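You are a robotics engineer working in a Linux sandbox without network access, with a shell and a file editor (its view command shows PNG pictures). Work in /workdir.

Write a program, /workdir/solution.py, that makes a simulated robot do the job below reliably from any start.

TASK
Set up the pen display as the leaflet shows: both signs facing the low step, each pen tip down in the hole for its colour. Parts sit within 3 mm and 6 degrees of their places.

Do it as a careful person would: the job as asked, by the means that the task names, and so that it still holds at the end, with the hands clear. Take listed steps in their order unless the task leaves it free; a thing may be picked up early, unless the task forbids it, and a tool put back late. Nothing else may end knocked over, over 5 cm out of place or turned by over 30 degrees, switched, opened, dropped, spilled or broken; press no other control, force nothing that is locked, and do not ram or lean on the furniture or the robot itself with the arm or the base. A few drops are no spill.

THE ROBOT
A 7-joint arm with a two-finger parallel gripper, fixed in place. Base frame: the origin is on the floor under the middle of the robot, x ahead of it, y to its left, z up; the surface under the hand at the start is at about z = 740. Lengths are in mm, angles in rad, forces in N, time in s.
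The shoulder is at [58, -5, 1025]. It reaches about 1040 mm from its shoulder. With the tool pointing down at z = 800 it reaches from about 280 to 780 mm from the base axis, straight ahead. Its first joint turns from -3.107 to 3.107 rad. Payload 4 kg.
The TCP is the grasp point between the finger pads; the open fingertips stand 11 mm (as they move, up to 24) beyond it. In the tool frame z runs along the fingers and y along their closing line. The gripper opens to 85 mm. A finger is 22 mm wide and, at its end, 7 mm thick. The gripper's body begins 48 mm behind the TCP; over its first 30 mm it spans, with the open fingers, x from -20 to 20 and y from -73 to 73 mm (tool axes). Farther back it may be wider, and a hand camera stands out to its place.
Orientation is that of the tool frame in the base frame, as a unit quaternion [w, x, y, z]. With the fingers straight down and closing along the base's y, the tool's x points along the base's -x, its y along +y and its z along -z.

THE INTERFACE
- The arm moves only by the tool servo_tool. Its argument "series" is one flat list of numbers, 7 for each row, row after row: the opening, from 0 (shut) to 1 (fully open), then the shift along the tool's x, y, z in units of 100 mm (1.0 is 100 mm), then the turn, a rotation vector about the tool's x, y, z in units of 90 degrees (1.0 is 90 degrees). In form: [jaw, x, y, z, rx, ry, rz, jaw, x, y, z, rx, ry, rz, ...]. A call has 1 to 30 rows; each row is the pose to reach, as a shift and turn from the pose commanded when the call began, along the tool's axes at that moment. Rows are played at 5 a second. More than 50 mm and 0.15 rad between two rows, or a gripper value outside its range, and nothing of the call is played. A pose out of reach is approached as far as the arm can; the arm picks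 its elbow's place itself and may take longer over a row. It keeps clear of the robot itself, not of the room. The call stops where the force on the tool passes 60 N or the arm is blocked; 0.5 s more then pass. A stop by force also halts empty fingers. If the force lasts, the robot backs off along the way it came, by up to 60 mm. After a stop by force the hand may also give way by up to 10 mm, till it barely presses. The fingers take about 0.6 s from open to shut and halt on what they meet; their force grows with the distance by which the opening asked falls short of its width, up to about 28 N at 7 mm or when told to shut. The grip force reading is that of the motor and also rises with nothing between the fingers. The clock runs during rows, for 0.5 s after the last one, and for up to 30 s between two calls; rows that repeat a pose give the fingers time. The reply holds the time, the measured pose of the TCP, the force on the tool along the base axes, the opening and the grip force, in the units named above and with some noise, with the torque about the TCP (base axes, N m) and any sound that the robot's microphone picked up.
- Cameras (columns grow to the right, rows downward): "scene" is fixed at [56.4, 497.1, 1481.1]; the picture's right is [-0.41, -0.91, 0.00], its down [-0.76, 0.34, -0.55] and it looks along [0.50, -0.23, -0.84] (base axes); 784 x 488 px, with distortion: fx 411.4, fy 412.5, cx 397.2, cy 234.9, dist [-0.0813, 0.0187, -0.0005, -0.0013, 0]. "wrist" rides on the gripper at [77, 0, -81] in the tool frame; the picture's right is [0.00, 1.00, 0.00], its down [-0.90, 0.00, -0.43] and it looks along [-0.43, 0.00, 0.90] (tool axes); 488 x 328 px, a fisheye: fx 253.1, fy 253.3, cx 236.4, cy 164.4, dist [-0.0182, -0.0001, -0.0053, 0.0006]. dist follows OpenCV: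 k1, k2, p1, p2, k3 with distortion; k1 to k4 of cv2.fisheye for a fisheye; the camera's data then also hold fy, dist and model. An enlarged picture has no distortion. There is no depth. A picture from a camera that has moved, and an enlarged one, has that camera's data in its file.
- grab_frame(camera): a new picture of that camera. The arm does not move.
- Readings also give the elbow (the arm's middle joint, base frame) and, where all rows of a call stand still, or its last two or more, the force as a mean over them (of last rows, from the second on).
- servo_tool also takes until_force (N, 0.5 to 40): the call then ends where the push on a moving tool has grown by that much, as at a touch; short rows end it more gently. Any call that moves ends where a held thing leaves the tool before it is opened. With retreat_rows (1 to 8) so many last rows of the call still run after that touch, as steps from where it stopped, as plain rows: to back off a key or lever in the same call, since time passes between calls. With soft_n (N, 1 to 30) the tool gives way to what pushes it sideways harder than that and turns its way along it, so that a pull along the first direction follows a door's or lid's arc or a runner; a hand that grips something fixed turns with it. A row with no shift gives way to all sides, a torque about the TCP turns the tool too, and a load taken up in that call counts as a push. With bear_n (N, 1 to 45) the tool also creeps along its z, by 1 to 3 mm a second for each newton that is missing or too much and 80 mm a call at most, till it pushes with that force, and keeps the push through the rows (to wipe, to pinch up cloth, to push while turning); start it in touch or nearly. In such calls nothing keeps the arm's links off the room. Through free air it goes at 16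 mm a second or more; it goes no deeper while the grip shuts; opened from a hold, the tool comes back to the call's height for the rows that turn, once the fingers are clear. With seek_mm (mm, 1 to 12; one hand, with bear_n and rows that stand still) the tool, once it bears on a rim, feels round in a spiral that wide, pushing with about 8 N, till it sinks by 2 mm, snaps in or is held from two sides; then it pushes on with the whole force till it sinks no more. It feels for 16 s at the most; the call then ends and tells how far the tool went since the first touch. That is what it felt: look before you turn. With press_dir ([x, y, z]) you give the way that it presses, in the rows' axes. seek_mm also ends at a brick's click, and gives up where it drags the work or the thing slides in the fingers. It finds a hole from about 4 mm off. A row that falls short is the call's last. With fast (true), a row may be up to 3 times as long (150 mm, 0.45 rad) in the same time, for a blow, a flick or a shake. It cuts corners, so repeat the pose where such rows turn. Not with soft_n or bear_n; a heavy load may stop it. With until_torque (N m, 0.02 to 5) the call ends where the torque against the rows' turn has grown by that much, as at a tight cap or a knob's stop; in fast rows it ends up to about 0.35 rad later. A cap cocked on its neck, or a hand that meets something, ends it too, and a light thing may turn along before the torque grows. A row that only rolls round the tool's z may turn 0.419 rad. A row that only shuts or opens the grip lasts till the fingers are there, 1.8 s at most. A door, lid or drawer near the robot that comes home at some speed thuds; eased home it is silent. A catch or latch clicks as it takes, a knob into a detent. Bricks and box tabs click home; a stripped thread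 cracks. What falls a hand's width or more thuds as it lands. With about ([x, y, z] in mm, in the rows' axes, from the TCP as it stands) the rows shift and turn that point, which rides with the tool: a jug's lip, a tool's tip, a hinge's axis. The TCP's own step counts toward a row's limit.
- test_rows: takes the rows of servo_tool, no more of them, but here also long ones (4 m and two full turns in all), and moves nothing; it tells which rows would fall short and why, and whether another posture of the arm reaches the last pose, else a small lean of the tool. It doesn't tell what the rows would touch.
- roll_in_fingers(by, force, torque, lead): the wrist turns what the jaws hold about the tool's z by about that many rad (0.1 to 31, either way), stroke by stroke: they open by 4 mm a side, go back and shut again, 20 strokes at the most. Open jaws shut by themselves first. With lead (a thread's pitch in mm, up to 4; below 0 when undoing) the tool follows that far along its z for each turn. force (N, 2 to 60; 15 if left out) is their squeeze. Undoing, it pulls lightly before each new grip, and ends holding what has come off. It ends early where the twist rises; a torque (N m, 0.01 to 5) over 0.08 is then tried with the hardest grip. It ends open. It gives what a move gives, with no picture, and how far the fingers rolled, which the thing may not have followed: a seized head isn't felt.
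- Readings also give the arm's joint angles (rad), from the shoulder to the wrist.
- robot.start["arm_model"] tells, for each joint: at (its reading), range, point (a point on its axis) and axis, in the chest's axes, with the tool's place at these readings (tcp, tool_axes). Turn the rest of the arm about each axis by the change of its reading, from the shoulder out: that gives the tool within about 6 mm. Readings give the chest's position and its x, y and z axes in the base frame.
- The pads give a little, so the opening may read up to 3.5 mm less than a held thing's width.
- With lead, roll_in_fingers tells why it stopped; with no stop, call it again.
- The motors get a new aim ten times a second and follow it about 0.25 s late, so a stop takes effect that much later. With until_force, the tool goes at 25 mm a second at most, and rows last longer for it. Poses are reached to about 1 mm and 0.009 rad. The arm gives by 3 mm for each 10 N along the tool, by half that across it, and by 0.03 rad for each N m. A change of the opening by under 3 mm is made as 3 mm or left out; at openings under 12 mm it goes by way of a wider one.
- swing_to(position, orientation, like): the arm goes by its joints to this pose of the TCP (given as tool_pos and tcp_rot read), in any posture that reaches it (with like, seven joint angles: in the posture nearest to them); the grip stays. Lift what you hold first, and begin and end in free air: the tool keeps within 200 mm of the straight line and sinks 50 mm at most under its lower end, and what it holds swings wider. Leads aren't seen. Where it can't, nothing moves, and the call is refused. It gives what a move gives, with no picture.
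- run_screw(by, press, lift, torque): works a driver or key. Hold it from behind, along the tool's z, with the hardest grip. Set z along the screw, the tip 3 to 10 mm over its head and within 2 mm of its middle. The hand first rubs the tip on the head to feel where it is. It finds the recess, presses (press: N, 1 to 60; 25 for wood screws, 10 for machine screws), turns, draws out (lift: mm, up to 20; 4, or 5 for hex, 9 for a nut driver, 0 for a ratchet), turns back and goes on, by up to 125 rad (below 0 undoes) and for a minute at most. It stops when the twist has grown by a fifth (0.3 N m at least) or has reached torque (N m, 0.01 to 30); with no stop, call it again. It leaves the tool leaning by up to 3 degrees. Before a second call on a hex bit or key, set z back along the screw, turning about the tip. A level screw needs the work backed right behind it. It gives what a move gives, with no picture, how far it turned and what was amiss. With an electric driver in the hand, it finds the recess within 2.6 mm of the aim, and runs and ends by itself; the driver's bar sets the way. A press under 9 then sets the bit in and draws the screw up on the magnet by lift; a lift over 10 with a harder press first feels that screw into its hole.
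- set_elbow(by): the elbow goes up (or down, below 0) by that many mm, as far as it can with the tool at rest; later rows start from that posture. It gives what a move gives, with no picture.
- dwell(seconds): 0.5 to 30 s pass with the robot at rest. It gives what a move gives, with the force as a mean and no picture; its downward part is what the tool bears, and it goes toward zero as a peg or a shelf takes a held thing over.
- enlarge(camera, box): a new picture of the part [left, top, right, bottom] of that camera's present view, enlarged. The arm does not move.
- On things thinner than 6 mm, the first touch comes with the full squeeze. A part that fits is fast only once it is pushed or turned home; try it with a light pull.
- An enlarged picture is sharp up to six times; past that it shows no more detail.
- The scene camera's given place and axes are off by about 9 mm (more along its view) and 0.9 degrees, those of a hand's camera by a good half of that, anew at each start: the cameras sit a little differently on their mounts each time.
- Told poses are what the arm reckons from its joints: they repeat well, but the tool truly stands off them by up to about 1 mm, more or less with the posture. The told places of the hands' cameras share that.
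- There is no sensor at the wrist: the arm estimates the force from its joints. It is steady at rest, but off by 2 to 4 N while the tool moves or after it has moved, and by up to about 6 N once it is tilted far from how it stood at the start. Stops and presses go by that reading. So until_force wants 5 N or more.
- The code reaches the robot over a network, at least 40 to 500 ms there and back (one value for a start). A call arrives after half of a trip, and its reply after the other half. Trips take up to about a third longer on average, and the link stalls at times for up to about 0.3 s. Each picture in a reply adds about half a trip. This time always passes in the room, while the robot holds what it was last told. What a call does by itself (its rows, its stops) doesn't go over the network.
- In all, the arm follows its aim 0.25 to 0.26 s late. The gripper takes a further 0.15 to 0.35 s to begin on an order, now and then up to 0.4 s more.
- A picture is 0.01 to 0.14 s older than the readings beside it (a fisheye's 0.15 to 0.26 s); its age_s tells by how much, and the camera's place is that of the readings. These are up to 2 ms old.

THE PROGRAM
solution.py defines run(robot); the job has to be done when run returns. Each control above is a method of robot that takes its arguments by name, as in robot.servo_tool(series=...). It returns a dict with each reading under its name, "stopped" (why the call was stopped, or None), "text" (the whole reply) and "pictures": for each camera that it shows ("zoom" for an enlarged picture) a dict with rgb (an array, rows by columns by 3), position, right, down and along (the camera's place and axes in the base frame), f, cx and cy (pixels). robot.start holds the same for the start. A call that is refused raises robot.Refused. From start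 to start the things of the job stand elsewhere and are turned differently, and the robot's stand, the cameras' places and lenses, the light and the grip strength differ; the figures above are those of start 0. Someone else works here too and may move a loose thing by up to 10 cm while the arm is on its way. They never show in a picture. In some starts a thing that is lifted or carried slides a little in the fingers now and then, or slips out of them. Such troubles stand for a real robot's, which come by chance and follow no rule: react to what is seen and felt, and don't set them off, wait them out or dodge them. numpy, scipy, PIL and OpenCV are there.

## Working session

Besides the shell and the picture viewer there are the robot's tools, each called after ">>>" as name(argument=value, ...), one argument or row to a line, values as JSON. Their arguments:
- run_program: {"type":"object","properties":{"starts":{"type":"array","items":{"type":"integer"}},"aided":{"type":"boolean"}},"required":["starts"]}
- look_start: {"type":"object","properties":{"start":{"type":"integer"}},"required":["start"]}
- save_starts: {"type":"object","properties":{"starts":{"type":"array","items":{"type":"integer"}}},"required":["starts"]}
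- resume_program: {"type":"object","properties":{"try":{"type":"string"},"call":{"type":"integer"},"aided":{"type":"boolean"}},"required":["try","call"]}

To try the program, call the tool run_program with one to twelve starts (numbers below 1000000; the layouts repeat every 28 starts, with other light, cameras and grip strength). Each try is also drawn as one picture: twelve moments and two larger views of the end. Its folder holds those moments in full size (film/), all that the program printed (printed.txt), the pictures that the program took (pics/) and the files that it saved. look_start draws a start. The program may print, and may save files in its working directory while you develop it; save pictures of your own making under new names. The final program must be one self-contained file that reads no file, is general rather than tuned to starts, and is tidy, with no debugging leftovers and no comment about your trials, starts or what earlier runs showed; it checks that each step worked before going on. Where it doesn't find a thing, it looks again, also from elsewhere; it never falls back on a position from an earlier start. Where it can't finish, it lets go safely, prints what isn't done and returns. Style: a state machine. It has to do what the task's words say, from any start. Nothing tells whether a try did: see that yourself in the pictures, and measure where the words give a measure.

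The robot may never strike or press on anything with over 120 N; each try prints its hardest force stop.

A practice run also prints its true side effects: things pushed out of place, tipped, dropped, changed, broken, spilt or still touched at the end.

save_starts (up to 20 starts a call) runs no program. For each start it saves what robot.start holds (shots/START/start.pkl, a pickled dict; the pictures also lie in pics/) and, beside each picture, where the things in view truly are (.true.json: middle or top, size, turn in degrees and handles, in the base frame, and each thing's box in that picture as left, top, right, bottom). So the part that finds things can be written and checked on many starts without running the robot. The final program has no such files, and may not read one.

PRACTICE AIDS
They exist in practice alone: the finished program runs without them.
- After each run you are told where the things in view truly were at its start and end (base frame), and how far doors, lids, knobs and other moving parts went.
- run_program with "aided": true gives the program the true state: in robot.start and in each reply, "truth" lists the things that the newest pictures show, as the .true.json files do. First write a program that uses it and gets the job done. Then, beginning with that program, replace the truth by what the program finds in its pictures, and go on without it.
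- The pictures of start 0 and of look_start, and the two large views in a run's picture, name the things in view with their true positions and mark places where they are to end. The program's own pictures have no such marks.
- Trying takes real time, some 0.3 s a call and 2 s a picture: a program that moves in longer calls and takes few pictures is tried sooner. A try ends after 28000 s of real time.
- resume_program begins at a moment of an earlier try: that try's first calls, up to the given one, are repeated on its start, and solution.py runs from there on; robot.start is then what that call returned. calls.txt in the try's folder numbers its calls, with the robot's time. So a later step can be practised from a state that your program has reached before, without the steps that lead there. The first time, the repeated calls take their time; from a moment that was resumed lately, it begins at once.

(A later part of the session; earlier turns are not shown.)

```bash
cd /workdir/dev; cat p7_job.py
```

```text
# ---------------------------------------------------------------- the job

TROUBLES_PER_PART, TROUBLES_IN_ALL = 20, 30

# Where a part is set down, attempt after attempt: steps along and across the fingers' pads.
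NUDGES = [(0, 0), (0, 0), (0, 0.6), (0, -0.6), (1, 0), (-1, 0), (2, 0), (-2, 0), (0, 0)]


class Job:
    """The state machine. Each state does one step, checks it and returns the next state, or raises Trouble."""

    def __init__(self, robot):
        self.robot = robot
        self.arm = Arm(robot)
        self.eyes = Eyes(robot, self.arm)
        self.world = World(self.arm)
        self.mover = Mover(self.arm, self.world)
        self.overviews = []
        self.part = self.transfer = self.origin = None
        self.attempts = self.troubles = 0
        self.surveyed = False

    def run(self):
        state = self.find_base
        state = resume(self) or state  #dbg
        while state:
            state = hook(self, state) or state  #dbg
            try:
                state = state()
            except (Trouble, self.robot.Refused) as trouble:
                print(f"{state.__name__} {self.part.name if self.part else ''}: {trouble}")
                log("TROUBLE", trouble, self.arm.reply["t"], self.arm.width, self.arm.reply["stopped"])  #dbg
                state = self.after_trouble(state)
        missing = [part.name for part in self.world.parts if not part.done]
        print("Not done: " + ", ".join(missing) if missing else "The pen display is set up.")
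        verdict(self)  #dbg

    def after_trouble(self, state):
        self.troubles += 1
        if self.part:
            self.part.troubles += 1
        if state in (self.approach, self.take):
            self.part.failed_grasps.append(self.transfer.grasp)
        if state == self.park:
            return None
        if (state == self.put_back and self.arm.holding) or self.troubles > TROUBLES_IN_ALL + 2:
            return self.park
        return self.recover

    # ---- looking

    def facing(self, target):
        """The yaw that keeps the wrist's present roll over the target."""
        return np.arctan2(target[1], target[0]) + np.clip(self.arm.roll_at(self.arm.T), -2.2, 2.2)

    def yaws_round(self, target, heading, count):
        """Two yaws across a heading and, as a third, one along it, in the order in which the wrist comes to them."""
        bearing = np.arctan2(target[1], target[0])
        rolls = wrap(heading + QUARTER_TURNS - bearing)
        chosen = [rolls[1], rolls[3], min(rolls[::2], key=abs)][:count]
        return bearing + np.array(sorted(chosen, reverse=bool(self.arm.roll_at(self.arm.T) > 0)))

    def go_and_see(self, target, distance, yaw=None):
        self.mover.travel(self.mover.vantage(target, self.facing(target) if yaw is None else yaw, distance))

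    def look_round(self, centre, radius):
        """Goes over centre and then round it, and yields a wide view from each place."""
        bearing = np.arctan2(centre[1], centre[0])
        spots = [(0, 0)] + [(radius * np.cos(bearing + a), radius * np.sin(bearing + a)) for a in (1.57, 3.14, -1.57, 0)]
        for k, spot in enumerate(spots):
            target = np.array([*np.add(centre[:2], spot), TABLE_Z])
            target[:2] = unit(target[:2]) * np.clip(np.linalg.norm(target[:2]), 380, 700)
            self.go_and_see(target, 420, np.arctan2(target[1], target[0]) + 1.3 * (-1) ** k)
            yield self.eyes.wide()

    def spot_holder(self, holder, views, centre, half):
        """Searches the views for the holder. Tells whether it is there."""
        shape, others = self.world.dressed(holder)
        spread = ON_TABLE if self.surveyed or holder is not self.world.base else ROUGH
        fit = find_level(holder, shape, centre, half, views, others, spread)
        log("  spot", holder.name, twist(fit.T), round(fit.share, 2), fit.count)  #dbg
        if fit.good(0.6, 100):
            holder.set(fit.T)
        return fit.good(0.6, 100)

    def find_holder(self, holder, centre, half):
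        if not any(self.spot_holder(holder, [view], centre, half) for view in self.look_round(centre, 0.6 * half)):
            raise Trouble(f"the {holder.name} is nowhere to be seen")

    def measure_holder(self, holder):
        """Fits the holder and its load to a new picture. Returns that view, or None if the holder isn't there."""
        shape, others = self.world.dressed(holder)
        view = self.eyes.close(shape, holder.T, others)
        fit = hunt(shape, flat(*holder.T[:2, 3], holder.height, yaw_of(holder.T)), [view], others, ON_TABLE)
        log("  holder", holder.name, twist(inv(holder.T) @ fit.T), round(fit.share, 2), fit.count)  #dbg
        if fit.good(0.62):
            holder.set(fit.T)
        return view if fit.good(0.62) or fit.blind else None

    def measure_part(self, part, *spreads, views=None):
        """Fits the part to the views or a new one, with more doubt only where that fits clearly better.

        Tells whether it is there."""
        others, best = self.world.solids(part), None
        views = views or [self.eyes.close(part.shape, part.T, others, 18)]
        for spread in spreads:
            fit = fit_near(part, part.T, views, others, spread)
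            if best is None or fit.share > best.share + 0.08:
                best = fit
            log("  part", twist(inv(part.T) @ fit.T), round(fit.share, 2), fit.count)  #dbg
            if best.good(0.75, 20):
                break
        seen = best.good(0.45 if part.kind is PENS else 0.6, 20)
        if seen and part.kind is not PENS:
            part.set(best.T)
        return seen or best.blind

    def measure_held(self):
        """Follows a part that has slid in the fingers, as far as the camera can tell."""
        part, tool = self.part, inv(self.part.local)
        if self.transfer.grasp.width > 20:
            self.measure_part(part, doubt([1.5, 0.5, 1.5], [0.006, 0.02, 0.006], tool),
                              doubt([5, 0.5, 7], [0.01, 0.12, 0.01], tool))
        elif part.kind is SIDES:
            others = self.world.solids(part)
            fit = fit_steps(part.T, self.eyes.close(SIDE, part.T, others, 18), others, tool)
            log("  steps", twist(inv(part.T) @ fit.T), round(fit.share, 2), fit.count)  #dbg
            part.set(fit.T)
        elif part.kind is not PENS:
            self.measure_part(part, doubt([2.5, 0.5, 0.01], [0.006, 1e-4, 0.006], shift(*tool[:3, 3])))

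    def examine(self, part, T):
        """The fit of a part that is expected near T, to pictures from several sides."""
        world, centre, pen, views = self.world, apply(T, part.shape.middle), part.kind is PENS, []
        others = world.solids(part)
        for yaw in self.yaws_round(centre, main_direction(apply(T, part.kind.points)), 3 if pen else 2):
            self.go_and_see(centre, max(250, TABLE_Z + 320 - centre[2]), yaw)
            views.append(unexplained(self.eyes.close(part.shape, T, others, 50), part, world))
        for seat in world.seats_for(part) if pen else ():
            if np.linalg.norm(seat.T[:2, 3] - centre[:2]) < 60 and pen_stands(part.hue, seat.T, views, others):
                return Fit(seat.T, 1.0, 300)
        fits = loose_fits(part, T, views, others)
        for fit in fits:
            fit.T = world.rested(part, fit.T)
            log("  examine", twist(fit.T), round(fit.share, 2), fit.count, world.can_be_at(part, fit.T), round(world.gap(apply(fit.T, part.kind.points), part), 1))  #dbg
        fits = [fit for fit in fits if world.can_be_at(part, fit.T) and world.gap(apply(fit.T, part.kind.points), part) < 8]
        return ranked(fits + [Fit(T, 0, 0)])[0]

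    def display_views(self, target, distance, count):
        """Views of the display from its front and back, and a third one from a side."""
        base, views = self.world.base, []
        for yaw in self.yaws_round(target, yaw_of(base.T), count):
            self.go_and_see(target, distance, yaw)
            views.append(self.measure_holder(base))
        if not all(views):
            raise Trouble("the base is not where it was")
        return views

    def settle(self, part, seat, seated):
        """Notes the part as sitting in the seat if it was measured there. Tells whether it was."""
        miss, angle = part.kind.miss(seat.holder.T @ seated, part.T)
        log("  settle", twist(inv(seat.holder.T @ seated) @ part.T), round(miss, 2)) if miss < 5 and angle < 0.4 else 0  #dbg
        sits = miss < 1 and angle < (0.07 if seat is part.seat else 0.035)
        if sits:
            part.sit(seat, seated)
        return sits

    def found_at(self, part, T):
        """Notes where the part was found: in a seat, or loose."""
        part.rest_on(None, T)
        seats = self.world.free(self.world.rests[part.kind] + [part.seat])
        any(self.settle(part, seat, seat.local @ flat(0, 0, 0, spin))
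            for seat in seats for spin in (part.kind.spins if seat is part.seat else QUARTER_TURNS))

    # ---- states: getting to know the table

    def find_base(self):
        arm, base = self.arm, self.world.base
        self.part, self.surveyed, self.overviews = None, False, []
        found = not self.troubles and self.spot_holder(base, [self.eyes.lens], arm.T[:3, 3], 500)
        arm.play(arm.through(self.mover.rising(arm.T, TABLE_Z + 340 - arm.T[2, 3])))
        if not found:
            self.find_holder(base, arm.T[:3, 3], 500)
        return self.calibrate

    def calibrate(self):
        """Learns from six views of the base how the hand camera sits."""
        eyes, base = self.eyes, self.world.base
        centre, views, poses = base.T[:3, 3], [], []
        for distance, roll in ((400, 2.1), (400, 0), (400, -2.1), (240, -2.1), (240, 0), (240, 2.1)):
            self.go_and_see(centre, distance, np.arctan2(centre[1], centre[0]) + roll)
            if distance > 300:
                self.overviews.append(eyes.wide())
            views.append(eyes.close(BASE, base.T, [], 16))
            poses.append(find_level(base, BASE, centre, 45, views[-1:], [], 2 * ROUGH).T)
            mount, T, residual = calibrate(views, poses, eyes.told_mount)
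            if residual > 2.0:
                raise Trouble("the views of the base disagree")
            eyes.mount = mount
            base.set(T)
        log("  base", twist(T), "residual", residual, twist(inv(eyes.told_mount) @ mount))  #dbg
        for view in self.overviews:
            view.mount = eyes.mount
        return self.find_boards

    def find_boards(self):
        centre = self.world.base.centre
        for board in (self.world.pen_board, self.world.parts_board):
            if not self.spot_holder(board, self.overviews, centre, 500):
                self.find_holder(board, centre, 500)
        return self.read_pen_board

    def read_pen_board(self):
        """Tells the pens apart by their colours, and the signs' faces by their print."""
        world, board, views = self.world, self.world.pen_board, []
        for side, y in ((1, 70), (-1, -20)):
            self.go_and_see(apply(board.T, (0, y, 20)), 360, yaw_of(board.T) + side * np.pi / 2)
            views.append(self.measure_holder(board))
        if not all(views):
            raise Trouble("the pen board is not where it was")
        shares = np.array([[pen_colour(pen.hue, other.T, views, world.solids(other)) for other in world.pens]
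                           for pen in world.pens])
        sockets = [world.pens[k].place for k in linear_sum_assignment(-shares)[1]]
        log("  colours", shares[linear_sum_assignment(-shares)])  #dbg
        for pen, socket in zip(world.pens, sockets):
            pen.sit(socket, socket.local)
        for sign in world.signs:
            if not faces_front(sign.shape, sign.T, views, world.solids(sign)):
                sign.local = sign.local @ flat(0, 0, 0, np.pi)
        self.surveyed, self.part = True, world.riser
        world.riser.last_pose = world.parts_board.T @ flat(70, 60, 0, np.pi / 2)
        return self.search

    # ---- states: moving one part

    def choose(self):
        """Takes a part of the leaflet's next step that the fingers can get at. Without the stand, nothing can follow."""
        waiting = [part for part in self.world.parts if not part.done]
        hopeful = [part for part in waiting if part.troubles < TROUBLES_PER_PART]
        self.part = None
        if any(part.kind in STAND and part not in hopeful for part in waiting):
            return self.park
        if not hopeful:
            return self.inspect
        for self.part in hopeful:
            if not self.part.known:
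                return self.search
        due = [part for part in hopeful if part.step == hopeful[0].step]
        for self.part in due:
            self.transfer = self.mover.plan(self.part)
            if self.transfer:
                return self.approach
        self.part = min(due, key=lambda part: (part.place is not None, part.troubles))
        return self.drag

    def approach(self):
        """Goes over the part and makes sure that it is there."""
        part = self.part
        log("  plan", self.transfer.seat.holder.name, twist(self.transfer.seated), "grasp", twist(self.transfer.grasp.T), round(self.transfer.cost, 1))  #dbg
        self.arm.jaw = self.transfer.grasp.opening / 85
        self.mover.travel(self.mover.above(part.T @ self.transfer.grasp.T, 50, 60))
        if part.kind is PENS and part.holder and not self.measure_holder(part.holder):
            raise Trouble(f"the {part.holder.name} is not where it was")
        if not self.measure_part(part, part.kind.play, 2.5 * part.kind.play):
            raise Trouble("it is not where it was")
        return self.take

    def take(self):
        arm, part, grasp = self.arm, self.part, self.transfer.grasp
        pick, lift = part.T @ grasp.T, self.world.lift_to_free(part, part.T)
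        arm.play(arm.through(self.mover.sinking(self.mover.run_up(pick, grasp.opening)), 20))
        deeper, step, force, leeway, relief = (5, 1.5, 6, 2, 0) if grasp.shallow else (0, 5, 12, 3.5, 1.5)
        way = arm.through([shift(0, 0, 6) @ pick], 5)
        if not arm.play(way + arm.line(shift(0, 0, -deeper) @ pick, step, way[-1]) + [shift(0, 0, -deeper) @ pick], until_force=force):
            log("  touch", arm.T[:3, 3] - pick[:3, 3], arm.force)  #dbg
            if arm.T[2, 3] - pick[2, 3] > leeway:
                raise Trouble("the fingers met something")
            arm.move(shift(0, 0, relief) @ arm.aim)
        arm.open_to(0)
        log("  grip", arm.width, arm.force, twist(inv(pick) @ arm.T))  #dbg
        if not -3.7 < arm.width - grasp.width < 2.5:
            raise Trouble("the fingers closed on something else")
        self.origin, loose = arm.T, part.place is None
        part.rest_on(arm, arm.T @ untwist(twist(inv(arm.T) @ pick) * (1, 0, 1, 0, 1, 0)) @ inv(grasp.T))
        if loose:
            self.work_free()
        arm.move(shift(0, 0, max(lift, 13 * loose)) @ self.origin, step=8)
        log("  lifted", arm.force)  #dbg
        return self.carry

    def work_free(self):
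        """Lifts a loose part a little. If it has jammed in a board, whose weight then shows, rocks it until it is out."""
        arm, raised = self.arm, shift(0, 0, 13) @ self.origin
        arm.move(raised, step=3)
        for turn in np.array([(0.12, 0, 0), (0, 0.1, 0), (0.2, 0, 0), (0, 0, 0.1)]):
            log("  rock?", arm.force)  #dbg
            if arm.force[2] < -3.6:
                arm.play(arm.through([raised @ pose(turn=turn), raised @ pose(turn=-turn), raised, raised, raised]))

    def hand_for(self, height, aside=(0, 0, 0)):
        """The tool's pose that puts the held part so high over its seat."""
        seat = self.transfer.seat
        frame = seat.holder.T @ shift(*seat.local[:3, 3])
        tipped = frame @ turn_about((0, 0, 16), (seat.tilt, 0, 0)) @ shift(0, 0, height) @ inv(frame)
        return shift(*aside) @ tipped @ self.transfer.T @ inv(self.part.local)

    def height(self):
        balance = self.part.kind.balance
        return apply(self.part.T, balance)[2] - apply(self.transfer.T, balance)[2]

    def has_swung(self):
        return apart(self.transfer.grasp.T, inv(self.part.local))[1] > 0.12

    def lower(self, poses, force):
        """Lowers the part until it touches. A touch higher than the seat's rim shows that it has slid by so much."""
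        if self.arm.play(poses, until_force=force):
            return
        excess = self.height() - self.transfer.seat.sink - 1.5
        log("  felt", self.height(), self.arm.force, str(self.arm.reply["stopped"])[:30])  #dbg
        if excess > 32:
            raise Trouble("something is in the way")
        if excess > 1:
            self.part.set(shift(0, 0, -excess) @ self.part.T)

    def carry(self):
        """Brings the part over its seat, looks whether that is still there, and goes down to it."""
        part, seat, self.attempts = self.part, self.transfer.seat, 0
        aside = -8 * seat.holder.T[:3, 1] * (part.kind is RAILS)
        self.mover.travel(self.mover.above(self.hand_for(seat.sink + 8, aside), 15, 25))
        self.measure_held()
        if self.has_swung():
            return self.rethink
        if not self.measure_holder(seat.holder):
            return self.follow_holder
        self.lower(self.arm.through(self.mover.sinking(self.hand_for(seat.sink + 8, aside)), 5), 12)
        return self.insert

    def rethink(self):
        """Finds a new move for a part that has swung in the fingers."""
        self.part.troubles += 1
        transfer = self.mover.replan(self.part, Grasp(inv(self.part.local), self.transfer.grasp.widths))
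        if transfer is None or self.part.troubles >= TROUBLES_PER_PART:
            return self.put_back
        self.transfer = transfer
        return self.carry

    def follow_holder(self):
        """Finds the base or board again, with the part in the hand."""
        holder = self.transfer.seat.holder
        self.find_holder(holder, holder.centre, 200)
        return self.rethink

    def insert(self):
        """Lines the part up with its seat and lowers it; where it lands on a rim, lifts it for another attempt.

        A sign that stops a little high rests on a rim with one end; only if it always does has it slid in the fingers."""
        arm, part, seat = self.arm, self.part, self.transfer.seat
        pointed = part.kind is PENS and seat.sink > 0
        if self.height() < seat.sink + 5:
            arm.move(shift(0, 0, seat.sink + 8 - self.height()) @ arm.aim, step=6)
        if self.attempts == len(NUDGES):
            part.troubles += 1
            return self.put_back
        view = self.measure_holder(seat.holder)
        if not view:
            return self.follow_holder
        if pointed and (self.attempts or part.troubles):
            part.set(fit_pen_end(part.T, view, self.world.solids(part), inv(part.local)))
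            if self.has_swung():
                return self.rethink
        across = unit(arm.T[:3, 1] * (1, 1, 0))
        aside = (6 if pointed else 2) * np.dot(NUDGES[self.attempts], [np.cross(across, UP), across])
        self.attempts += 1
        arm.move(self.hand_for(seat.sink + 3, aside), step=6)
        way = [self.hand_for(seat.sink - 20, aside), self.hand_for(seat.sink - 32), self.hand_for(seat.drop)] if pointed \
            else [self.hand_for(seat.drop, aside)]
        self.lower(arm.through(way + way[-1:], 4 if pointed else 2), 8)
        log("  down ", twist(inv(self.transfer.T) @ self.part.T), seat.holder.T[:3, :3].T @ arm.force)  #dbg
        self.measure_held()
        log("  seen ", twist(inv(self.transfer.T) @ self.part.T))  #dbg
        upright = apart(self.transfer.T, part.T)[1] < 0.06 + seat.tilt
        limit = min(seat.caught, 6.0) if part in self.world.signs and self.attempts < 5 else seat.caught
        return self.release if upright and self.height() < limit else self.insert

    def release(self):
        """Lets go and draws back. Behind a tipped part there is no room: there the hand leaves toward the front."""
        arm, seat = self.arm, self.transfer.seat
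        back = arm.aim
        if seat.tilt:
            arm.open_to(self.transfer.grasp.parting, shift(*-0.8 * seat.T[:3, 1]) @ arm.aim)
            back = turn_about(apply(seat.T, (0, 0, self.part.shape.high[2] - 2.5)), (0.22 - seat.tilt) * seat.T[:3, 0]) @ arm.aim
        else:
            arm.open_to(self.transfer.grasp.parting)
        self.part.rest_on(seat.holder, self.transfer.T)
        way = self.mover.rising(back @ shift(0, 0, -30), 30)
        arm.play(arm.through([back] + way + way[-1:], 10))
        if seat is not self.part.seat:
            return self.locate
        return self.check_pen if self.part.kind is PENS else self.check

    def check(self):
        """Sees whether the part sits in its seat, a sign with its print to the front. If not, it is taken anew."""
        part, others = self.part, self.world.solids(self.part)
        views = self.display_views(part.centre, 250, 2) if part in self.world.signs else None
        if not self.measure_part(part, part.kind.play, ASKEW, views=views):
            raise Trouble("it is not in its place")
        if views and not faces_front(part.shape, part.T, views, others):
            return self.locate
        return self.choose if self.settle(part, self.transfer.seat, self.transfer.seated) else self.locate

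    def check_pen(self):
        """Sees from two sides whether the pen stands in its hole."""
        arm, pen, others = self.arm, self.part, self.world.solids(self.part)
        views = [self.eyes.close(PEN, pen.T, others, 18)]
        self.go_and_see(pen.centre, 250, yaw_of(arm.T) - np.copysign(np.pi / 2, arm.roll_at(arm.T)))
        views.append(self.eyes.close(PEN, pen.T, others, 18))
        if not pen_stands(pen.hue, pen.T, views, others):
            return self.locate
        pen.sit(pen.seat, pen.local)
        return self.choose

    # ---- states: when something has gone wrong

    def locate(self):
        """Measures a part that has been left somewhere for a new grasp."""
        self.part.troubles += 1
        fit = self.examine(self.part, self.part.T)
        if not fit.good(min(self.part.kind.clear_fit, 0.7)):
            return self.search
        self.found_at(self.part, fit.T)
        return self.choose

    def drag(self):
        """Drags a flat part with the fingertips to where they can get round it. Its edge may catch, so each drag differs."""
        arm, part = self.arm, self.part
        ways = list(islice(self.mover.drag_ways(part), 2 * part.drags + 1))
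        if not ways:
            part.troubles += 4
            raise Trouble("the fingers cannot get at it")
        hand, step = ways[2 * part.drags % len(ways)]
        part.drags += 1
        log("  drag", twist(hand), step[:3, 3])  #dbg
        arm.jaw = DRAG_OPENING / 85
        self.mover.travel(self.mover.above(hand, 30, 40))
        arm.play(arm.through(self.mover.sinking(shift(0, 0, 8) @ hand), 15))
        if arm.move(shift(0, 0, -6) @ hand, step=3, until_force=6):
            raise Trouble("it is not under the fingers")
        arm.play([arm.aim] * 4 + arm.line(step @ arm.aim, 3), bear_n=6, until_force=22)
        part.rest_on(None, step @ part.T)
        arm.play(arm.through(self.mover.rising(arm.aim, 45), 10))
        return self.locate

    def put_back(self):
        """Sets the part down where it was taken."""
        arm, part = self.arm, self.part
        self.mover.travel(self.mover.above(self.origin, 30, 25))
        arm.play(arm.through(self.mover.sinking(self.origin), 4), until_force=8)
        arm.open_to(self.transfer.grasp.opening)
        part.rest_on(None, part.T)
        arm.play(arm.through(self.mover.rising(arm.aim @ shift(0, 0, -30), 30), 10))
        return self.survey

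    def recover(self):
        """Gets the hand clear, then carries on with the part or looks at everything again."""
        arm, part = self.arm, self.part
        held = part is not None and part.holder is arm
        if held and arm.holding:
            return self.carry if part.troubles < TROUBLES_PER_PART and self.troubles < TROUBLES_IN_ALL else self.put_back
        if held:
            part.lose()
        elif part is not None and part.known:
            part.rest_on(None, part.T)
        arm.open_to(max(arm.width + 6, 16))
        arm.play(arm.through(self.mover.rising(arm.aim, max(45, TABLE_Z + 250 - arm.aim[2, 3])), 10))
        if self.troubles >= TROUBLES_IN_ALL:
            return self.park
        return self.survey if self.surveyed else self.find_base

    def survey(self):
        """Measures the base and the boards anew with the parts that wait on them, and finds one that has been moved."""
        for holder in self.world.holders:
            self.go_and_see(holder.centre, 400)
            if not self.measure_holder(holder):
                self.find_holder(holder, holder.centre, 200)
            for part in self.world.parts:
                if part.holder is holder and part.kind in STAND and not part.done:
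                    self.measure_part(part, part.kind.play)
        return self.locate if self.part and self.part.known and self.part.troubles < TROUBLES_PER_PART else self.choose

    def search(self):
        """Looks for the part all round its last place. A clear fit ends the search; else all the views must choose."""
        part, views, tried, fits = self.part, [], [], []
        part.lose()
        for view in self.look_round(part.last_pose[:3, 3], 220):
            views.append(view)
            guesses = guess_poses(part, view, self.world)
            log("  guesses", [(twist(g.T).round(1).tolist(), round(g.share, 2), g.count) for g in guesses[:4]])  #dbg
            for guess in guesses[:3]:
                if not any(part.kind.alike(guess.T, T) for T in tried):
                    tried.append(guess.T)
                    fit = self.examine(part, guess.T)
                    if fit.good(part.kind.clear_fit):
                        self.found_at(part, fit.T)
                        return self.choose
                    fits += [fit] * fit.good(0.62)
        if not fits:
            part.troubles += 3
            raise Trouble("it is nowhere to be seen")
        others, spread = self.world.solids(part), 0.1 * loosely(part)
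        self.found_at(part, max(fits, key=lambda fit: fit.share * fit_near(part, fit.T, views, others, spread).share).T)
        return self.choose

    # ---- states: the end

    def inspect(self):
        """Looks the whole display over. A sign or pen that has left its place is set in again."""
        world = self.world
        views = self.display_views(apply(world.base.T, (0, 0, 90)), 330, 3)
        for part in [part for part in world.signs + world.pens if part.done]:
            if part.kind is PENS:
                stays = pen_stands(part.hue, part.T, views, world.solids(part))
            else:
                fit = hunt(part.shape, part.T, views, world.solids(part), 2 * part.kind.play)
                log("  inspect", part.name, twist(inv(part.T) @ fit.T), round(fit.share, 2), fit.count)  #dbg
                stays = fit.good(0.45) and part.kind.miss(part.T, fit.T)[0] < 1.3
            if not stays:
                self.part = part
                raise Trouble("it has left its place")
        return self.park

    def park(self):
        """Leaves the hand empty, open and well over the table."""
        arm = self.arm
        if arm.holding:
            arm.move(shift(0, 0, TABLE_Z - arm.aim[2, 3]) @ arm.aim, step=5, until_force=8)
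            arm.open_to(arm.width + 14)
            self.part.lose()
        arm.play(arm.through(self.mover.rising(arm.aim, TABLE_Z + 340 - arm.aim[2, 3])))
        arm.open_to(85)
        return None


def run(robot):
    Job(robot).run()
```

```bash
cd /workdir/dev; cat p4_world.py p6_move.py
```

```text
# ---------------------------------------------------------------- the things on the table

class Thing:
    """Something with a shape. Its pose is local, in the frame of the holder that it rests on, if it has one."""

    def __init__(self, name, shape):
        self.name, self.shape, self.holder, self.local = name, shape, None, None

    @property
    def known(self):
        return self.local is not None and (self.holder is None or self.holder.known)

    @property
    def T(self):
        return self.local if self.holder is None else self.holder.T @ self.local

    @property
    def centre(self):
        return apply(self.T, self.shape.middle)

    def set(self, T):
        self.local = T if self.holder is None else inv(self.holder.T) @ T


class Holder(Thing):
    """The base or a board: it lies level on the table, with its top at this height."""

    def __init__(self, name, shape, outline, height):
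        super().__init__(name, shape)
        self.outline, self.height = outline, height

    def set(self, T):
        self.local = flat(T[0, 3], T[1, 3], np.clip(T[2, 3], self.height - 1.5, self.height + 1.5), yaw_of(T))


class Seat:
    """A place for a part on a holder.

    Heights count from the seated part: it first touches at sink and is surely in below caught. The hand aims
    for drop, with the part's top tipped toward the front by tilt."""

    def __init__(self, holder, local, sink=0.0, caught=4.0, drop=-1.5, tilt=0.0):
        self.holder, self.local = holder, local
        self.sink, self.caught, self.drop, self.tilt = sink, caught, drop, tilt

    @property
    def T(self):
        return self.holder.T @ self.local


class Part(Thing):
    """A piece of the display, due at this step. seat is its place on the base; place is the seat that it now sits in."""

    def __init__(self, name, step, kind, place, seat, hue=None):
        super().__init__(name, kind.shape)
        self.step, self.kind, self.seat, self.hue = step, kind, seat, hue
        self.place = self.last_pose = None
        self.troubles, self.drags, self.failed_grasps = 0, 0, []
        if place:
            self.sit(place, place.local)

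    @property
    def done(self):
        return self.place is self.seat

    def sit(self, place, local):
        self.place, self.holder, self.local = place, place.holder, local

    def rest_on(self, holder, T):
        self.place, self.holder = None, holder
        self.set(T)

    def lose(self):
        if self.known:
            self.last_pose = self.T
        self.place = self.holder = self.local = None


class Grasp:
    """The tool's pose in the part's frame, the part's width there and the gaps for taking it and for letting go.

    For a shallow grasp the fingertips must be right down on what the part lies on."""

    def __init__(self, T, widths, cost=0.0, shallow=False):
        self.T, self.widths, self.cost, self.shallow = T, widths, cost, shallow
        self.width, self.opening, self.parting = widths


class Kind:
    """How a sort of part is handled.

    play is the doubt about it in its seat; spins are the turns about its upright axis that leave it the same;
    lies are the turns from upright to the ways it can lie on the table; a fit with a share of clear_fit leaves no doubt."""

    def __init__(self, shape, grasps, play, spins, lies, clear_fit=0.78):
        self.shape, self.grasps, self.play, self.spins, self.lies = shape, grasps, play, spins, lies
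        self.clear_fit = clear_fit
        self.points = np.vstack([box_points(box) for box in shape.boxes])
        self.balance = np.unique(np.round(self.points / 7), axis=0).mean(0) * 7

    def alike(self, A, B):
        """Whether the part takes up much the same room at both poses."""
        a, b = apply(A, self.points[::9]), apply(B, self.points)
        return np.linalg.norm(a[:, None] - b, axis=2).min(1).max() < 9

    def miss(self, A, B):
        """How far the part's middle is at B from where it is at A, as a share of what a seat allows, and the angle between."""
        step = inv(A) @ B
        way = apply(step, self.shape.middle) - self.shape.middle
        if self.shape is PEN:
            return np.linalg.norm(way / (6, 6, 12)), angle_of(step[2, 2])
        return np.linalg.norm(way) / 2.6, apart(A, B)[1]

    def lying(self, lie, x, y, z, yaw=0.0):
        """Its pose when it lies in this way on a surface at height z, with its centre of mass over x, y."""
        T = pose(turn=lie) @ shift(*-self.balance)
        return flat(x, y, z - apply(T, self.shape.points)[:, 2].min(), yaw) @ T

    def upper_face(self, T):
        """A frame on top of the lying part, over its centre of mass, with x along its length and z out of it."""
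        along = T[:3, np.argmax(self.shape.high - self.shape.low)]
        up = UP if self.shape is PEN else T[:3, np.argmax(np.abs(T[2, :3]))]
        across = unit(np.cross(up * np.sign(up[2]), along))
        frame = shift(*apply(T, self.balance))
        frame[:3, :3] = np.stack([along, across, np.cross(along, across)], -1)
        return frame @ shift(0, 0, 5.5 if self.shape is PEN else apply(inv(frame) @ T, self.points)[:, 2].max())


SLANTS = (0.65, 0.92, np.pi / 2, 2.0, 2.25)


def both_ends(x, z, widths, lean=0.0, cost=0.0):
    """Grasps across a long part with the camera toward either end."""
    return [Grasp(flat(0, 0, 0, yaw) @ hand_down((x, 0, z), 0, lean), widths, cost) for yaw in HALF_TURNS]


def lying_grasps(frames, widths, thickness, slants=SLANTS, cost=14):
    """Grasps with the fingertips on a part that lies down; the slanted ones can stand it up.

    In each frame x points up from the lying part and z toward the end that will be on top."""
    grasps, reach = [], finger_reach(widths[0])
    for slant in slants:
        for camera, sign in ((0, 1), (np.pi, -1)):
            hand = hand_down((0, 0, 0), camera, sign * slant) @ shift(0, 0, 6 - reach)
            lowest = apply(hand, [(11, 0, reach), (-11, 0, reach)])[:, 0].min()
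            grasps += [Grasp(frame @ shift(0.5 - thickness / 2 - lowest) @ hand, widths, cost, thickness < 8)
                       for frame in frames]
    return grasps


def side_grasps():
    """Best is the grasp over the centre of mass, leaning away from the post; the others need less reach."""
    places = [(16, 72, 0.4, 0), (16, 72, 0.52, 2)] + [(-22, z, lean, 5 + 10 * lean + (z - 42) / 20)
                                                      for lean in (0, 0.12, 0.24, 0.36, 0.48) for z in (42, 60)]
    return ([Grasp(hand_down((0, y, z), -np.pi / 2, lean), (6, 22, 20), cost) for y, z, lean, cost in places]
            + lying_grasps([flat(0, 57, z, yaw) for z in (112, 160) for yaw in HALF_TURNS], (22, 34, 32), 6))


def rail_grasps():
    """Best is the deep grasp; the others need less room."""
    places = [(-6, 15.8, 45, 0), (-6, 21.5, 46, 3), (-6, 21.5, 42, 4), (-30, 21.5, 42, 6), (30, 21.5, 42, 6)]
    return [grasp for x, z, opening, cost in places for grasp in both_ends(x, z, (36, opening, min(opening, 44)), 0, cost)]


def sign_grasps(height, z, widths):
    """A sign is pinched from above. One that lies is taken by its edges, if need be near an end, beyond the notch."""
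    grasps = [grasp for x in (4, 30, 55) for lean in (0, 0.2, -0.2, 0.4, -0.4, 0.6, -0.6)
              for grasp in both_ends(x, z + 8 * abs(lean), widths, lean, x / 20 + 5 * abs(lean))]
    for along, slants in ((0, SLANTS), (55, SLANTS), (83, SLANTS[:3])):
        frames = [flat(0, 0, height / 2, yaw) @ pose(turn=(0, np.pi / 2, 0)) @ flat(0, 0, along, face)
                  for yaw in HALF_TURNS for face in (np.pi / 2, -np.pi / 2)]
        grasps += lying_grasps(frames, (height, height + 10, height + 8), 4, slants, 14 + along / 12)
    return grasps


HALF_TURNS, QUARTER_TURNS, EIGHTH_TURNS = (np.arange(n) * 2 * np.pi / n for n in (2, 4, 8))
UPRIGHT, X_UP, X_DOWN = (0, 0, 0), (0, -np.pi / 2, 0), (0, np.pi / 2, 0)
Y_UP, Y_DOWN = (np.pi / 2, 0, 0), (-np.pi / 2, 0, 0)
SIGN_PLAY = doubt([1.5, 1.5, 0.7], [0.03, 0.003, 0.008])

SIDES = Kind(SIDE, side_grasps(), doubt([1.5, 1.5, 0.7], [0.004, 0.012, 0.01]), [0], [X_UP, X_DOWN])
RISERS = Kind(RISER, both_ends(-6, 30, (36, 52, 44)) + both_ends(-6, 42, (36, 48, 44), 0, 3) + both_ends(-6, 50, (36, 43, 44), 0, 6),
              doubt([2, 2, 1], [0.01, 0.01, 0.02]), HALF_TURNS, [UPRIGHT], 0.65)
RAILS = Kind(RAIL, rail_grasps(), doubt([2, 2, 0.7], [0.005, 0.005, 0.02]), HALF_TURNS, [UPRIGHT])
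PRICES = Kind(PRICE, sign_grasps(32, 36, (4, 20, 8)), SIGN_PLAY, [0], [Y_UP, Y_DOWN], 0.66)
HEADERS = Kind(HEADER, sign_grasps(50, 41, (4, 20, 18)), SIGN_PLAY, [0], [Y_UP, Y_DOWN], 0.66)
PENS = Kind(PEN, [Grasp(hand_down((0, 0, 134), yaw), (11, 28, 19)) for yaw in QUARTER_TURNS]
            + lying_grasps([shift(0, 0, z) for z in (30, 60, 90, 122)], (11, 24, 19), 11),
            doubt([1, 1, 1], [0.02, 0.02, 1e-4], shift(0, 0, 40)), QUARTER_TURNS, [X_UP])
STAND, SIGNS = (SIDES, RISERS, RAILS), (PRICES, HEADERS)

SIDE_HUE, RISER_HUE, PRICE_HUE = 39, 182, 51

# The leaflet's pens, back row first, with their hue in degrees and their seats.
PEN_SEATS = [("green", 147, (-40, 24, 25.5)), ("blue", 220, (0, 24, 25.5)), ("purple", 263, (40, 24, 25.5)),
             ("red", 354, (-40, -22, -6.5)), ("gold", 39, (0, -22, -6.5)), ("pink", 330, (40, -22, -6.5))]


class World:
    """What is known of the table's things. The parts are listed in the leaflet's order.

    rests are the boards' seats for each kind; spots are where a part can be laid down or stood on end for a new grasp."""

    def __init__(self, hand):
        self.hand = hand
        base = self.base = Holder("base", BASE, BASE, TABLE_Z + 24)
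        parts_board = self.parts_board = Holder("parts board", PARTS_BOARD, BOARD, TABLE_Z + 18)
        pen_board = self.pen_board = Holder("pen board", PEN_BOARD, BOARD, TABLE_Z + 18)
        self.holders = [base, pen_board, parts_board]
        side_slots = [Seat(parts_board, shift(x, 55, 0), 14) for x in (0, -75)]
        rail_rests = [Seat(parts_board, shift(0, y, 8), 2) for y in (-109, -52)]
        sign_slots = [Seat(pen_board, shift(0, y, -8), 8, 5.5) for y in (40, 105)]
        sockets = [Seat(pen_board, shift(x, y, 0), 40, 25, drop=2) for y in (-100, -40) for x in (-60, 0, 60)]
        self.rests = {SIDES: side_slots, RISERS: [], RAILS: rail_rests, PRICES: sign_slots, HEADERS: sign_slots,
                      PENS: sockets}
        self.spots = {kind: [] for kind in self.rests}
        for kind, holder, x, y, yaws in ((SIDES, base, -40, 0, EIGHTH_TURNS), (SIDES, base, 40, 0, EIGHTH_TURNS),
                                         (PRICES, parts_board, 0, 62, EIGHTH_TURNS), (HEADERS, parts_board, 0, 62, EIGHTH_TURNS),
                                         (PENS, parts_board, 0, 55, QUARTER_TURNS[1::2])):
            self.spots[kind] += [Seat(holder, kind.lying(lie, x, y, 0, yaw)) for lie in kind.lies for yaw in yaws]
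        for kind in SIGNS:
            self.spots[kind] += [Seat(parts_board, kind.lying(end, 0, 55, -14, yaw), 14, 8)
                                 for end in (X_UP, X_DOWN) for yaw in QUARTER_TURNS[1::2]]
        self.riser = Part("riser", 2, RISERS, None, Seat(base, shift(0, 24, -6), 6, 2.5), RISER_HUE)
        self.signs = [Part("price sign", 5, PRICES, sign_slots[0], Seat(base, shift(0, -54, 4), 22, 10.5, 4, 0.07), PRICE_HUE),
                      Part("header sign", 5, HEADERS, sign_slots[1], Seat(base, shift(0, 57, 164), 26, 9.5))]
        self.pens = [Part(f"{colour} pen", 6, PENS, socket, Seat(base, shift(*at), 63, 45, 2), hue)
                     for (colour, hue, at), socket in zip(PEN_SEATS, sockets)]
        self.parts = [Part("left side", 1, SIDES, side_slots[0], Seat(base, shift(-75, 0, 0), 14), SIDE_HUE),
                      Part("right side", 1, SIDES, side_slots[1], Seat(base, shift(75, 0, 0), 14), SIDE_HUE),
                      self.riser,
                      Part("low rail", 3, RAILS, rail_rests[0], Seat(base, shift(0, -22, 48), 12)),
                      Part("high rail", 4, RAILS, rail_rests[1], Seat(base, shift(0, 24, 80), 12)),
                      *self.signs, *self.pens]

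    def free(self, seats):
        return [seat for seat in seats if all(part.place is not seat for part in self.parts)]

    def seats_for(self, part):
        """The free seats on the boards and the base that the part would fit."""
        return self.free(self.rests[part.kind] + [other.seat for other in self.parts if other.kind is part.kind])

    def stopovers(self, part):
        """The rests and spots that have room for the part."""
        return [seat for seat in self.free(self.rests[part.kind]) + self.spots[part.kind]
                if self.gap(apply(seat.T, part.kind.points), part, seat.holder) > 3]

    def dressed(self, holder):
        """The holder with the parts in its seats as one shape, and what else may hide it."""
        load = [part for part in self.parts if part.holder is holder and part.place]
        shape = joined([(holder.shape, (0, 0, 0))] + [(part.shape, part.place.local[:3, 3]) for part in load])
        return shape, self.solids(holder, *load)

    def standing(self, *left_out):
        return [t for t in self.holders + self.parts if t.known and t not in left_out and t.holder is not self.hand]

    def solids(self, *left_out):
        """What may hide edges in a picture."""
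        things = [t for t in self.holders + self.parts if t.known and t not in left_out]
        return [(t.shape.boxes, t.T, -0.3 if t in self.holders else 2.2 if t.shape is PEN else 0.6) for t in things]

    def gap(self, points, *left_out, most=30.0):
        """The least distance of the points from the table and the things on it, up to most; below zero inside of one."""
        columns = np.ascontiguousarray(points.T)
        least = min(most, columns[2].min() - TABLE_Z)
        for thing in self.standing(*left_out):
            T, boxes, margin = thing.T, thing.shape.boxes, 1.5 * max(least, 0) + 3
            corners = apply(T, thing.shape.corners)
            near = ((columns > corners.min(0)[:, None] - margin) & (columns < corners.max(0)[:, None] + margin)).all(0)
            if near.any():
                local = apply(inv(T), points[near]).T
                outside = np.maximum(boxes[:, 0, :, None] - local, local - boxes[:, 1, :, None]).max(1)
                least = min(least, outside.min() - 1.6 * (thing.shape is PEN))
        return least

    def can_be_at(self, part, T):
        """Whether the part can be at T: sunk into the table or a holder only at a seat, and no deeper than that goes."""
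        def lowest(T):
            return apply(T, part.kind.points)[:, 2].min()

        seats = self.seats_for(part) + [spot for spot in self.spots[part.kind] if spot.sink]
        leeway = 12 if part.kind is PENS else 5
        return (any(apart(seat.T, T)[0] < 35 and seat.T[:3, 2] @ T[:3, 2] > 0.7 and lowest(T) > lowest(seat.T) - leeway
                    for seat in seats) or self.gap(apply(T, part.kind.points), *self.parts) > -3.5)

    def rested(self, part, T):
        """T made level and set onto the table or a holder, if the part is so near to lying there."""
        points = part.kind.points
        for lie in part.kind.lies:
            up = T[:3, :3] @ pose(turn=lie)[2, :3]
            if up[2] > np.cos(0.045):
                level = turn_about(apply(T, part.kind.balance), np.cross(up, UP)) @ T
                clearance = self.gap(apply(level, points) + 6 * UP, *self.parts) - 6 - 1.65 * (part.kind is PENS)
                if abs(clearance) < 4:
                    return shift(0, 0, -clearance) @ level
        return T

    def fallen(self, part, T):
        """Where the part would meet something if it fell from T without turning."""
        points = apply(T, part.kind.points)
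        return shift(0, 0, -next(h for h in range(0, 1500, 2) if self.gap(points - h * UP, part) < 1)) @ T

    def lift_to_free(self, part, T):
        """How far the part must rise from T to be free of what it sits in or on."""
        points = apply(T, part.kind.points)
        return 5 + next((h for h in range(6, 76, 2) if self.gap(points + h * UP, part) > 1.5), 76)

    def lift_needed(self, points, margin=25.0):
        """How far the points must rise to pass over everything."""
        lift = TABLE_Z + 75 - points[:, 2].min()
        for thing in self.standing():
            level = flat(*thing.T[:3, 3], yaw_of(thing.T))
            local = apply(inv(level), points)
            corners = apply(inv(level) @ thing.T, thing.shape.corners).reshape(-1, 8, 3)
            for low, high in zip(corners.min(1), corners.max(1)):
                over = ((local[:, :2] > low[:2] - margin) & (local[:, :2] < high[:2] + margin)).all(1)
                if over.any():
                    lift = max(lift, high[2] + 18 - local[over, 2].min())
        return lift


# ---------------------------------------------------------------- moving among the things

DRAG_OPENING = 36
SWING_HEIGHT = TABLE_Z + 440


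class Transfer:
    """One move of a part: the grasp, the seat that it goes to and its pose there, in the holder's frame."""

    def __init__(self, grasp, seat, seated, cost):
        self.grasp, self.seat, self.seated, self.cost = grasp, seat, seated, cost

    @property
    def T(self):
        return self.seat.holder.T @ self.seated


class Mover:
    """Chooses poses and ways for the hand that keep clear of the things and within the arm's reach."""

    def __init__(self, arm, world):
        self.arm, self.world = arm, world

    def body(self, T):
        """Points all over the hand at T and what it holds, with room for that to slide and swing down."""
        points = [apply(T, hand_points(round(self.arm.width))[::3])]
        for part in self.world.parts:
            if part.holder is self.arm:
                overhang = np.linalg.norm((apply(T @ part.local, part.kind.balance) - apply(T, (0, 0, 10)))[:2])
                points += [apply(T @ part.local, part.kind.points) - sag * UP for sag in (0, 20 + 1.6 * overhang)]
        return np.vstack(points)

    def rising(self, T, height):
        """The way up from T: straight as far as the arm reaches, then tipping."""
        height = max(height, 0)
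        return [T, shift(0, 0, self.arm.headroom(T, height)) @ T, self.arm.reachable(shift(0, 0, height) @ T)]

    def sinking(self, T):
        """The way down to T from the hand's present height."""
        return self.rising(T, self.arm.aim[2, 3] - T[2, 3])[::-1]

    def above(self, T, least, margin):
        """T raised until the hand is over all that stands within margin of it."""
        return self.rising(T, max(least, self.world.lift_needed(self.body(T), margin)))[-1]

    def run_up(self, pick, opening):
        """A pose behind a grasp that the hand can come straight down to, past the part itself."""
        def room(T):
            return min(self.world.gap(apply(T, hand_points(opening)) + h * UP, most=2) for h in range(0, 140, 10))

        return max((shift(0, 0, 6) @ pick @ shift(0, 0, -back) for back in (24, 36, 48)), key=room)

    def vantage(self, target, yaw, distance):
        """A pose from which the hand camera has the target in the clear part of its picture."""
        target = np.asarray(target, float)
        for far in distance + 30 * np.arange(8):
            T = self.arm.reachable(hand_down(target + (far - 81) * UP, yaw) @ shift(0.27 * far - 77), target)
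            if self.world.gap(self.body(T)) > 20:
                break
        return T

    def legs_to(self, goal):
        """The way to the goal: straight if that is free, else over the things between and then down.

        The elbow may sink where the hand tips much, so that is done high up."""
        arm, world = self.arm, self.world
        path = arm.crossing(arm.aim, goal)
        tipping = max(goal[2, 2], arm.aim[2, 2]) > -0.7 and apart(goal, arm.aim)[1] > 0.3
        if not tipping and all(world.gap(self.body(T)) >= 30 and arm.stretch(T) < 2 for T in path):
            return [path]
        level = max(TABLE_Z + 330 * tipping, *(T[2, 3] + max(world.lift_needed(self.body(T)), 0) for T in path))
        for height in level + np.array([0, 20, 40, 70]):
            across = [arm.reachable(shift(0, 0, height - T[2, 3]) @ T) for T in path]
            if all(world.gap(self.body(T)) >= 14 for T in across):
                break
        log("  way", round(min(world.gap(self.body(T)) for T in across), 1), "level", round(height))  #dbg
        return [self.rising(arm.aim, height - arm.aim[2, 3]) + across, self.rising(goal, height - goal[2, 3])[::-1]]

    def travel(self, goal):
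        arm = self.arm
        for _ in range(2):
            if arm.twisted:
                arm.play(arm.through(self.rising(arm.aim, SWING_HEIGHT - arm.aim[2, 3])))
                arm.unwind(SWING_HEIGHT)
            for leg in self.legs_to(goal):
                if not arm.play(arm.through(leg) + leg[-1:]):
                    log("  travel stop", arm.reply["stopped"], arm.joints)  #dbg
                    if np.linalg.norm(arm.force) > 15:
                        raise Trouble("the hand met something on its way")
                    break
                arm.keep_elbow_up()
            distance, angle = apart(goal, arm.T)
            if distance < 5 and angle < 0.04:
                return
            log("  travel miss", distance, angle, arm.reply["stopped"], arm.joints)  #dbg
        raise Trouble("the hand did not get there")

    # ---- choosing grasps

    def hand_cost(self, part, T, opening, lift):
        """How awkward it is to have the hand at T, and to come and go; infinite where it lacks room or reach."""
        stretch, roll = self.arm.stretch(shift(0, 0, lift) @ T), abs(self.arm.roll_at(T))
        if T[2, 2] > -0.45 or stretch > 7:
            return np.inf
        points, gap = apply(T, hand_points(opening)), 2.0
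        for up, back in ((1.5, 0), (1.5, 15), (6, 24), (20, 0), (30, 30)):
            gap = self.world.gap(points + up * UP - back * T[:3, 2], part, most=gap)
            if gap < -1:
                return np.inf
        return 2 - gap + 0.3 * max(stretch + 5, 0) + 0.15 * roll + 2 * max(roll - 2.7, 0)

    def puts(self, part, seat, grasps, onward):
        """The moves into the seat. onward(T) is the cost of what has to follow from there."""
        spins = part.kind.spins if seat is part.seat or part.kind is PENS else HALF_TURNS
        for spin in spins if seat.local[2, 2] > 0.9 else [0]:
            seated = seat.local @ flat(0, 0, 0, spin)
            rest = onward(seat.holder.T @ seated)
            for grasp in grasps if rest < np.inf else ():
                hand = seat.holder.T @ shift(0, -60 * seat.tilt) @ seated @ grasp.T
                cost = self.hand_cost(part, hand, grasp.parting, seat.sink + 8)
                looks_back = 1 + (seated @ grasp.T)[1, 0] if seat is part.seat else 0
                if cost < np.inf:
                    yield Transfer(grasp, seat, seated, rest + cost + grasp.cost + 3 * looks_back)

    def cheapest(self, part, T, moves):
        """The cheapest of the moves for a part at T, with its whole cost; infinite if none can take it there."""
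        lift, best = self.world.lift_to_free(part, T), (np.inf, None)
        for move in moves:
            if move.cost < best[0]:
                cost = move.cost + self.hand_cost(part, T @ move.grasp.T, move.grasp.opening, lift)
                cost += 4 * part.failed_grasps.count(move.grasp)
                best = min(best, (cost, move), key=lambda option: option[0])
        return best

    def routes(self, part, grasps):
        """Yields the moves into the part's seat, then those that come one, two and three new grasps before them."""
        seats, moves = [part.seat], None
        for _ in range(4):
            later = moves and [move for move in moves if move.grasp in part.kind.grasps]
            found = [move for seat in seats for move in self.puts(
                part, seat, grasps, lambda T: 0.0 if later is None else self.cheapest(part, T, later)[0])]
            moves = list({move.grasp: move for move in sorted(found, key=lambda move: -move.cost)}.values())[::-1]
            yield moves
            seats = self.world.stopovers(part)

    def plan(self, part):
        """The part's next move: to its seat or, where no grasp serves at both ends, to a stopover. None if there is none."""
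        options = (self.cheapest(part, part.T, moves) for moves in self.routes(part, part.kind.grasps))
        return next((move for cost, move in options if cost < np.inf), None)

    def replan(self, part, grasp):
        """The next move of a part that is held in this grasp. None if there is none."""
        return next((move for moves in self.routes(part, part.kind.grasps + [grasp]) for move in moves
                     if move.grasp is grasp), None)

    def drag_ways(self, part):
        """Yields places for the fingertips on a lying part that they can't get round, each with a step to drag it by.

        They press behind its middle, so that its leading edge doesn't dig in. A pen goes only along its length."""
        world, top, points = self.world, part.kind.upper_face(part.T), apply(part.T, part.kind.points)
        if top[2, 2] < 0.9 or np.ptp(points @ top[:3, 2]) > 40:
            return
        if part.kind is PENS:
            angles, holds = HALF_TURNS, [(yaw, 0, edge) for yaw in QUARTER_TURNS[1::2] for edge in (0, 7, -7)]
        else:
            angles = EIGHTH_TURNS[[2, 6, 0, 4, 1, 3, 5, 7]]
            holds = [(yaw, lean, 11 * np.sign(lean)) for yaw in (QUARTER_TURNS if part.kind is SIDES else QUARTER_TURNS[1::2])
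                     for lean in (0.15, -0.15, 0.4, -0.4, 0.6, -0.6)]
        moves = [move for moves in self.routes(part, part.kind.grasps) for move in moves]
        room = min(world.gap(points + 3 * UP, part), 1.0)
        for length in (16, 30, 45, 60, 80, 110):
            for way in (np.array([np.cos(angle), np.sin(angle), 0]) for angle in angles):
                steps = [shift(*top[:3, :3] @ way * length * k) for k in (0, 0.4, 0.8, 1)]
                if (all(world.gap(apply(step, points) + 3 * UP, part) >= room for step in steps)
                        and all(self.cheapest(part, step @ part.T, moves)[0] < np.inf for step in steps[2:])):
                    hands = [top @ hand_down(-5 * way, yaw, lean) @ shift(-edge, 0, -finger_reach(DRAG_OPENING))
                             for yaw, lean, edge in holds]
                    costs = [sum(self.hand_cost(part, step @ hand, DRAG_OPENING, 0) for step in steps) for hand in hands]
                    if min(costs) < np.inf:
                        yield hands[np.argmin(costs)], steps[-1]
```

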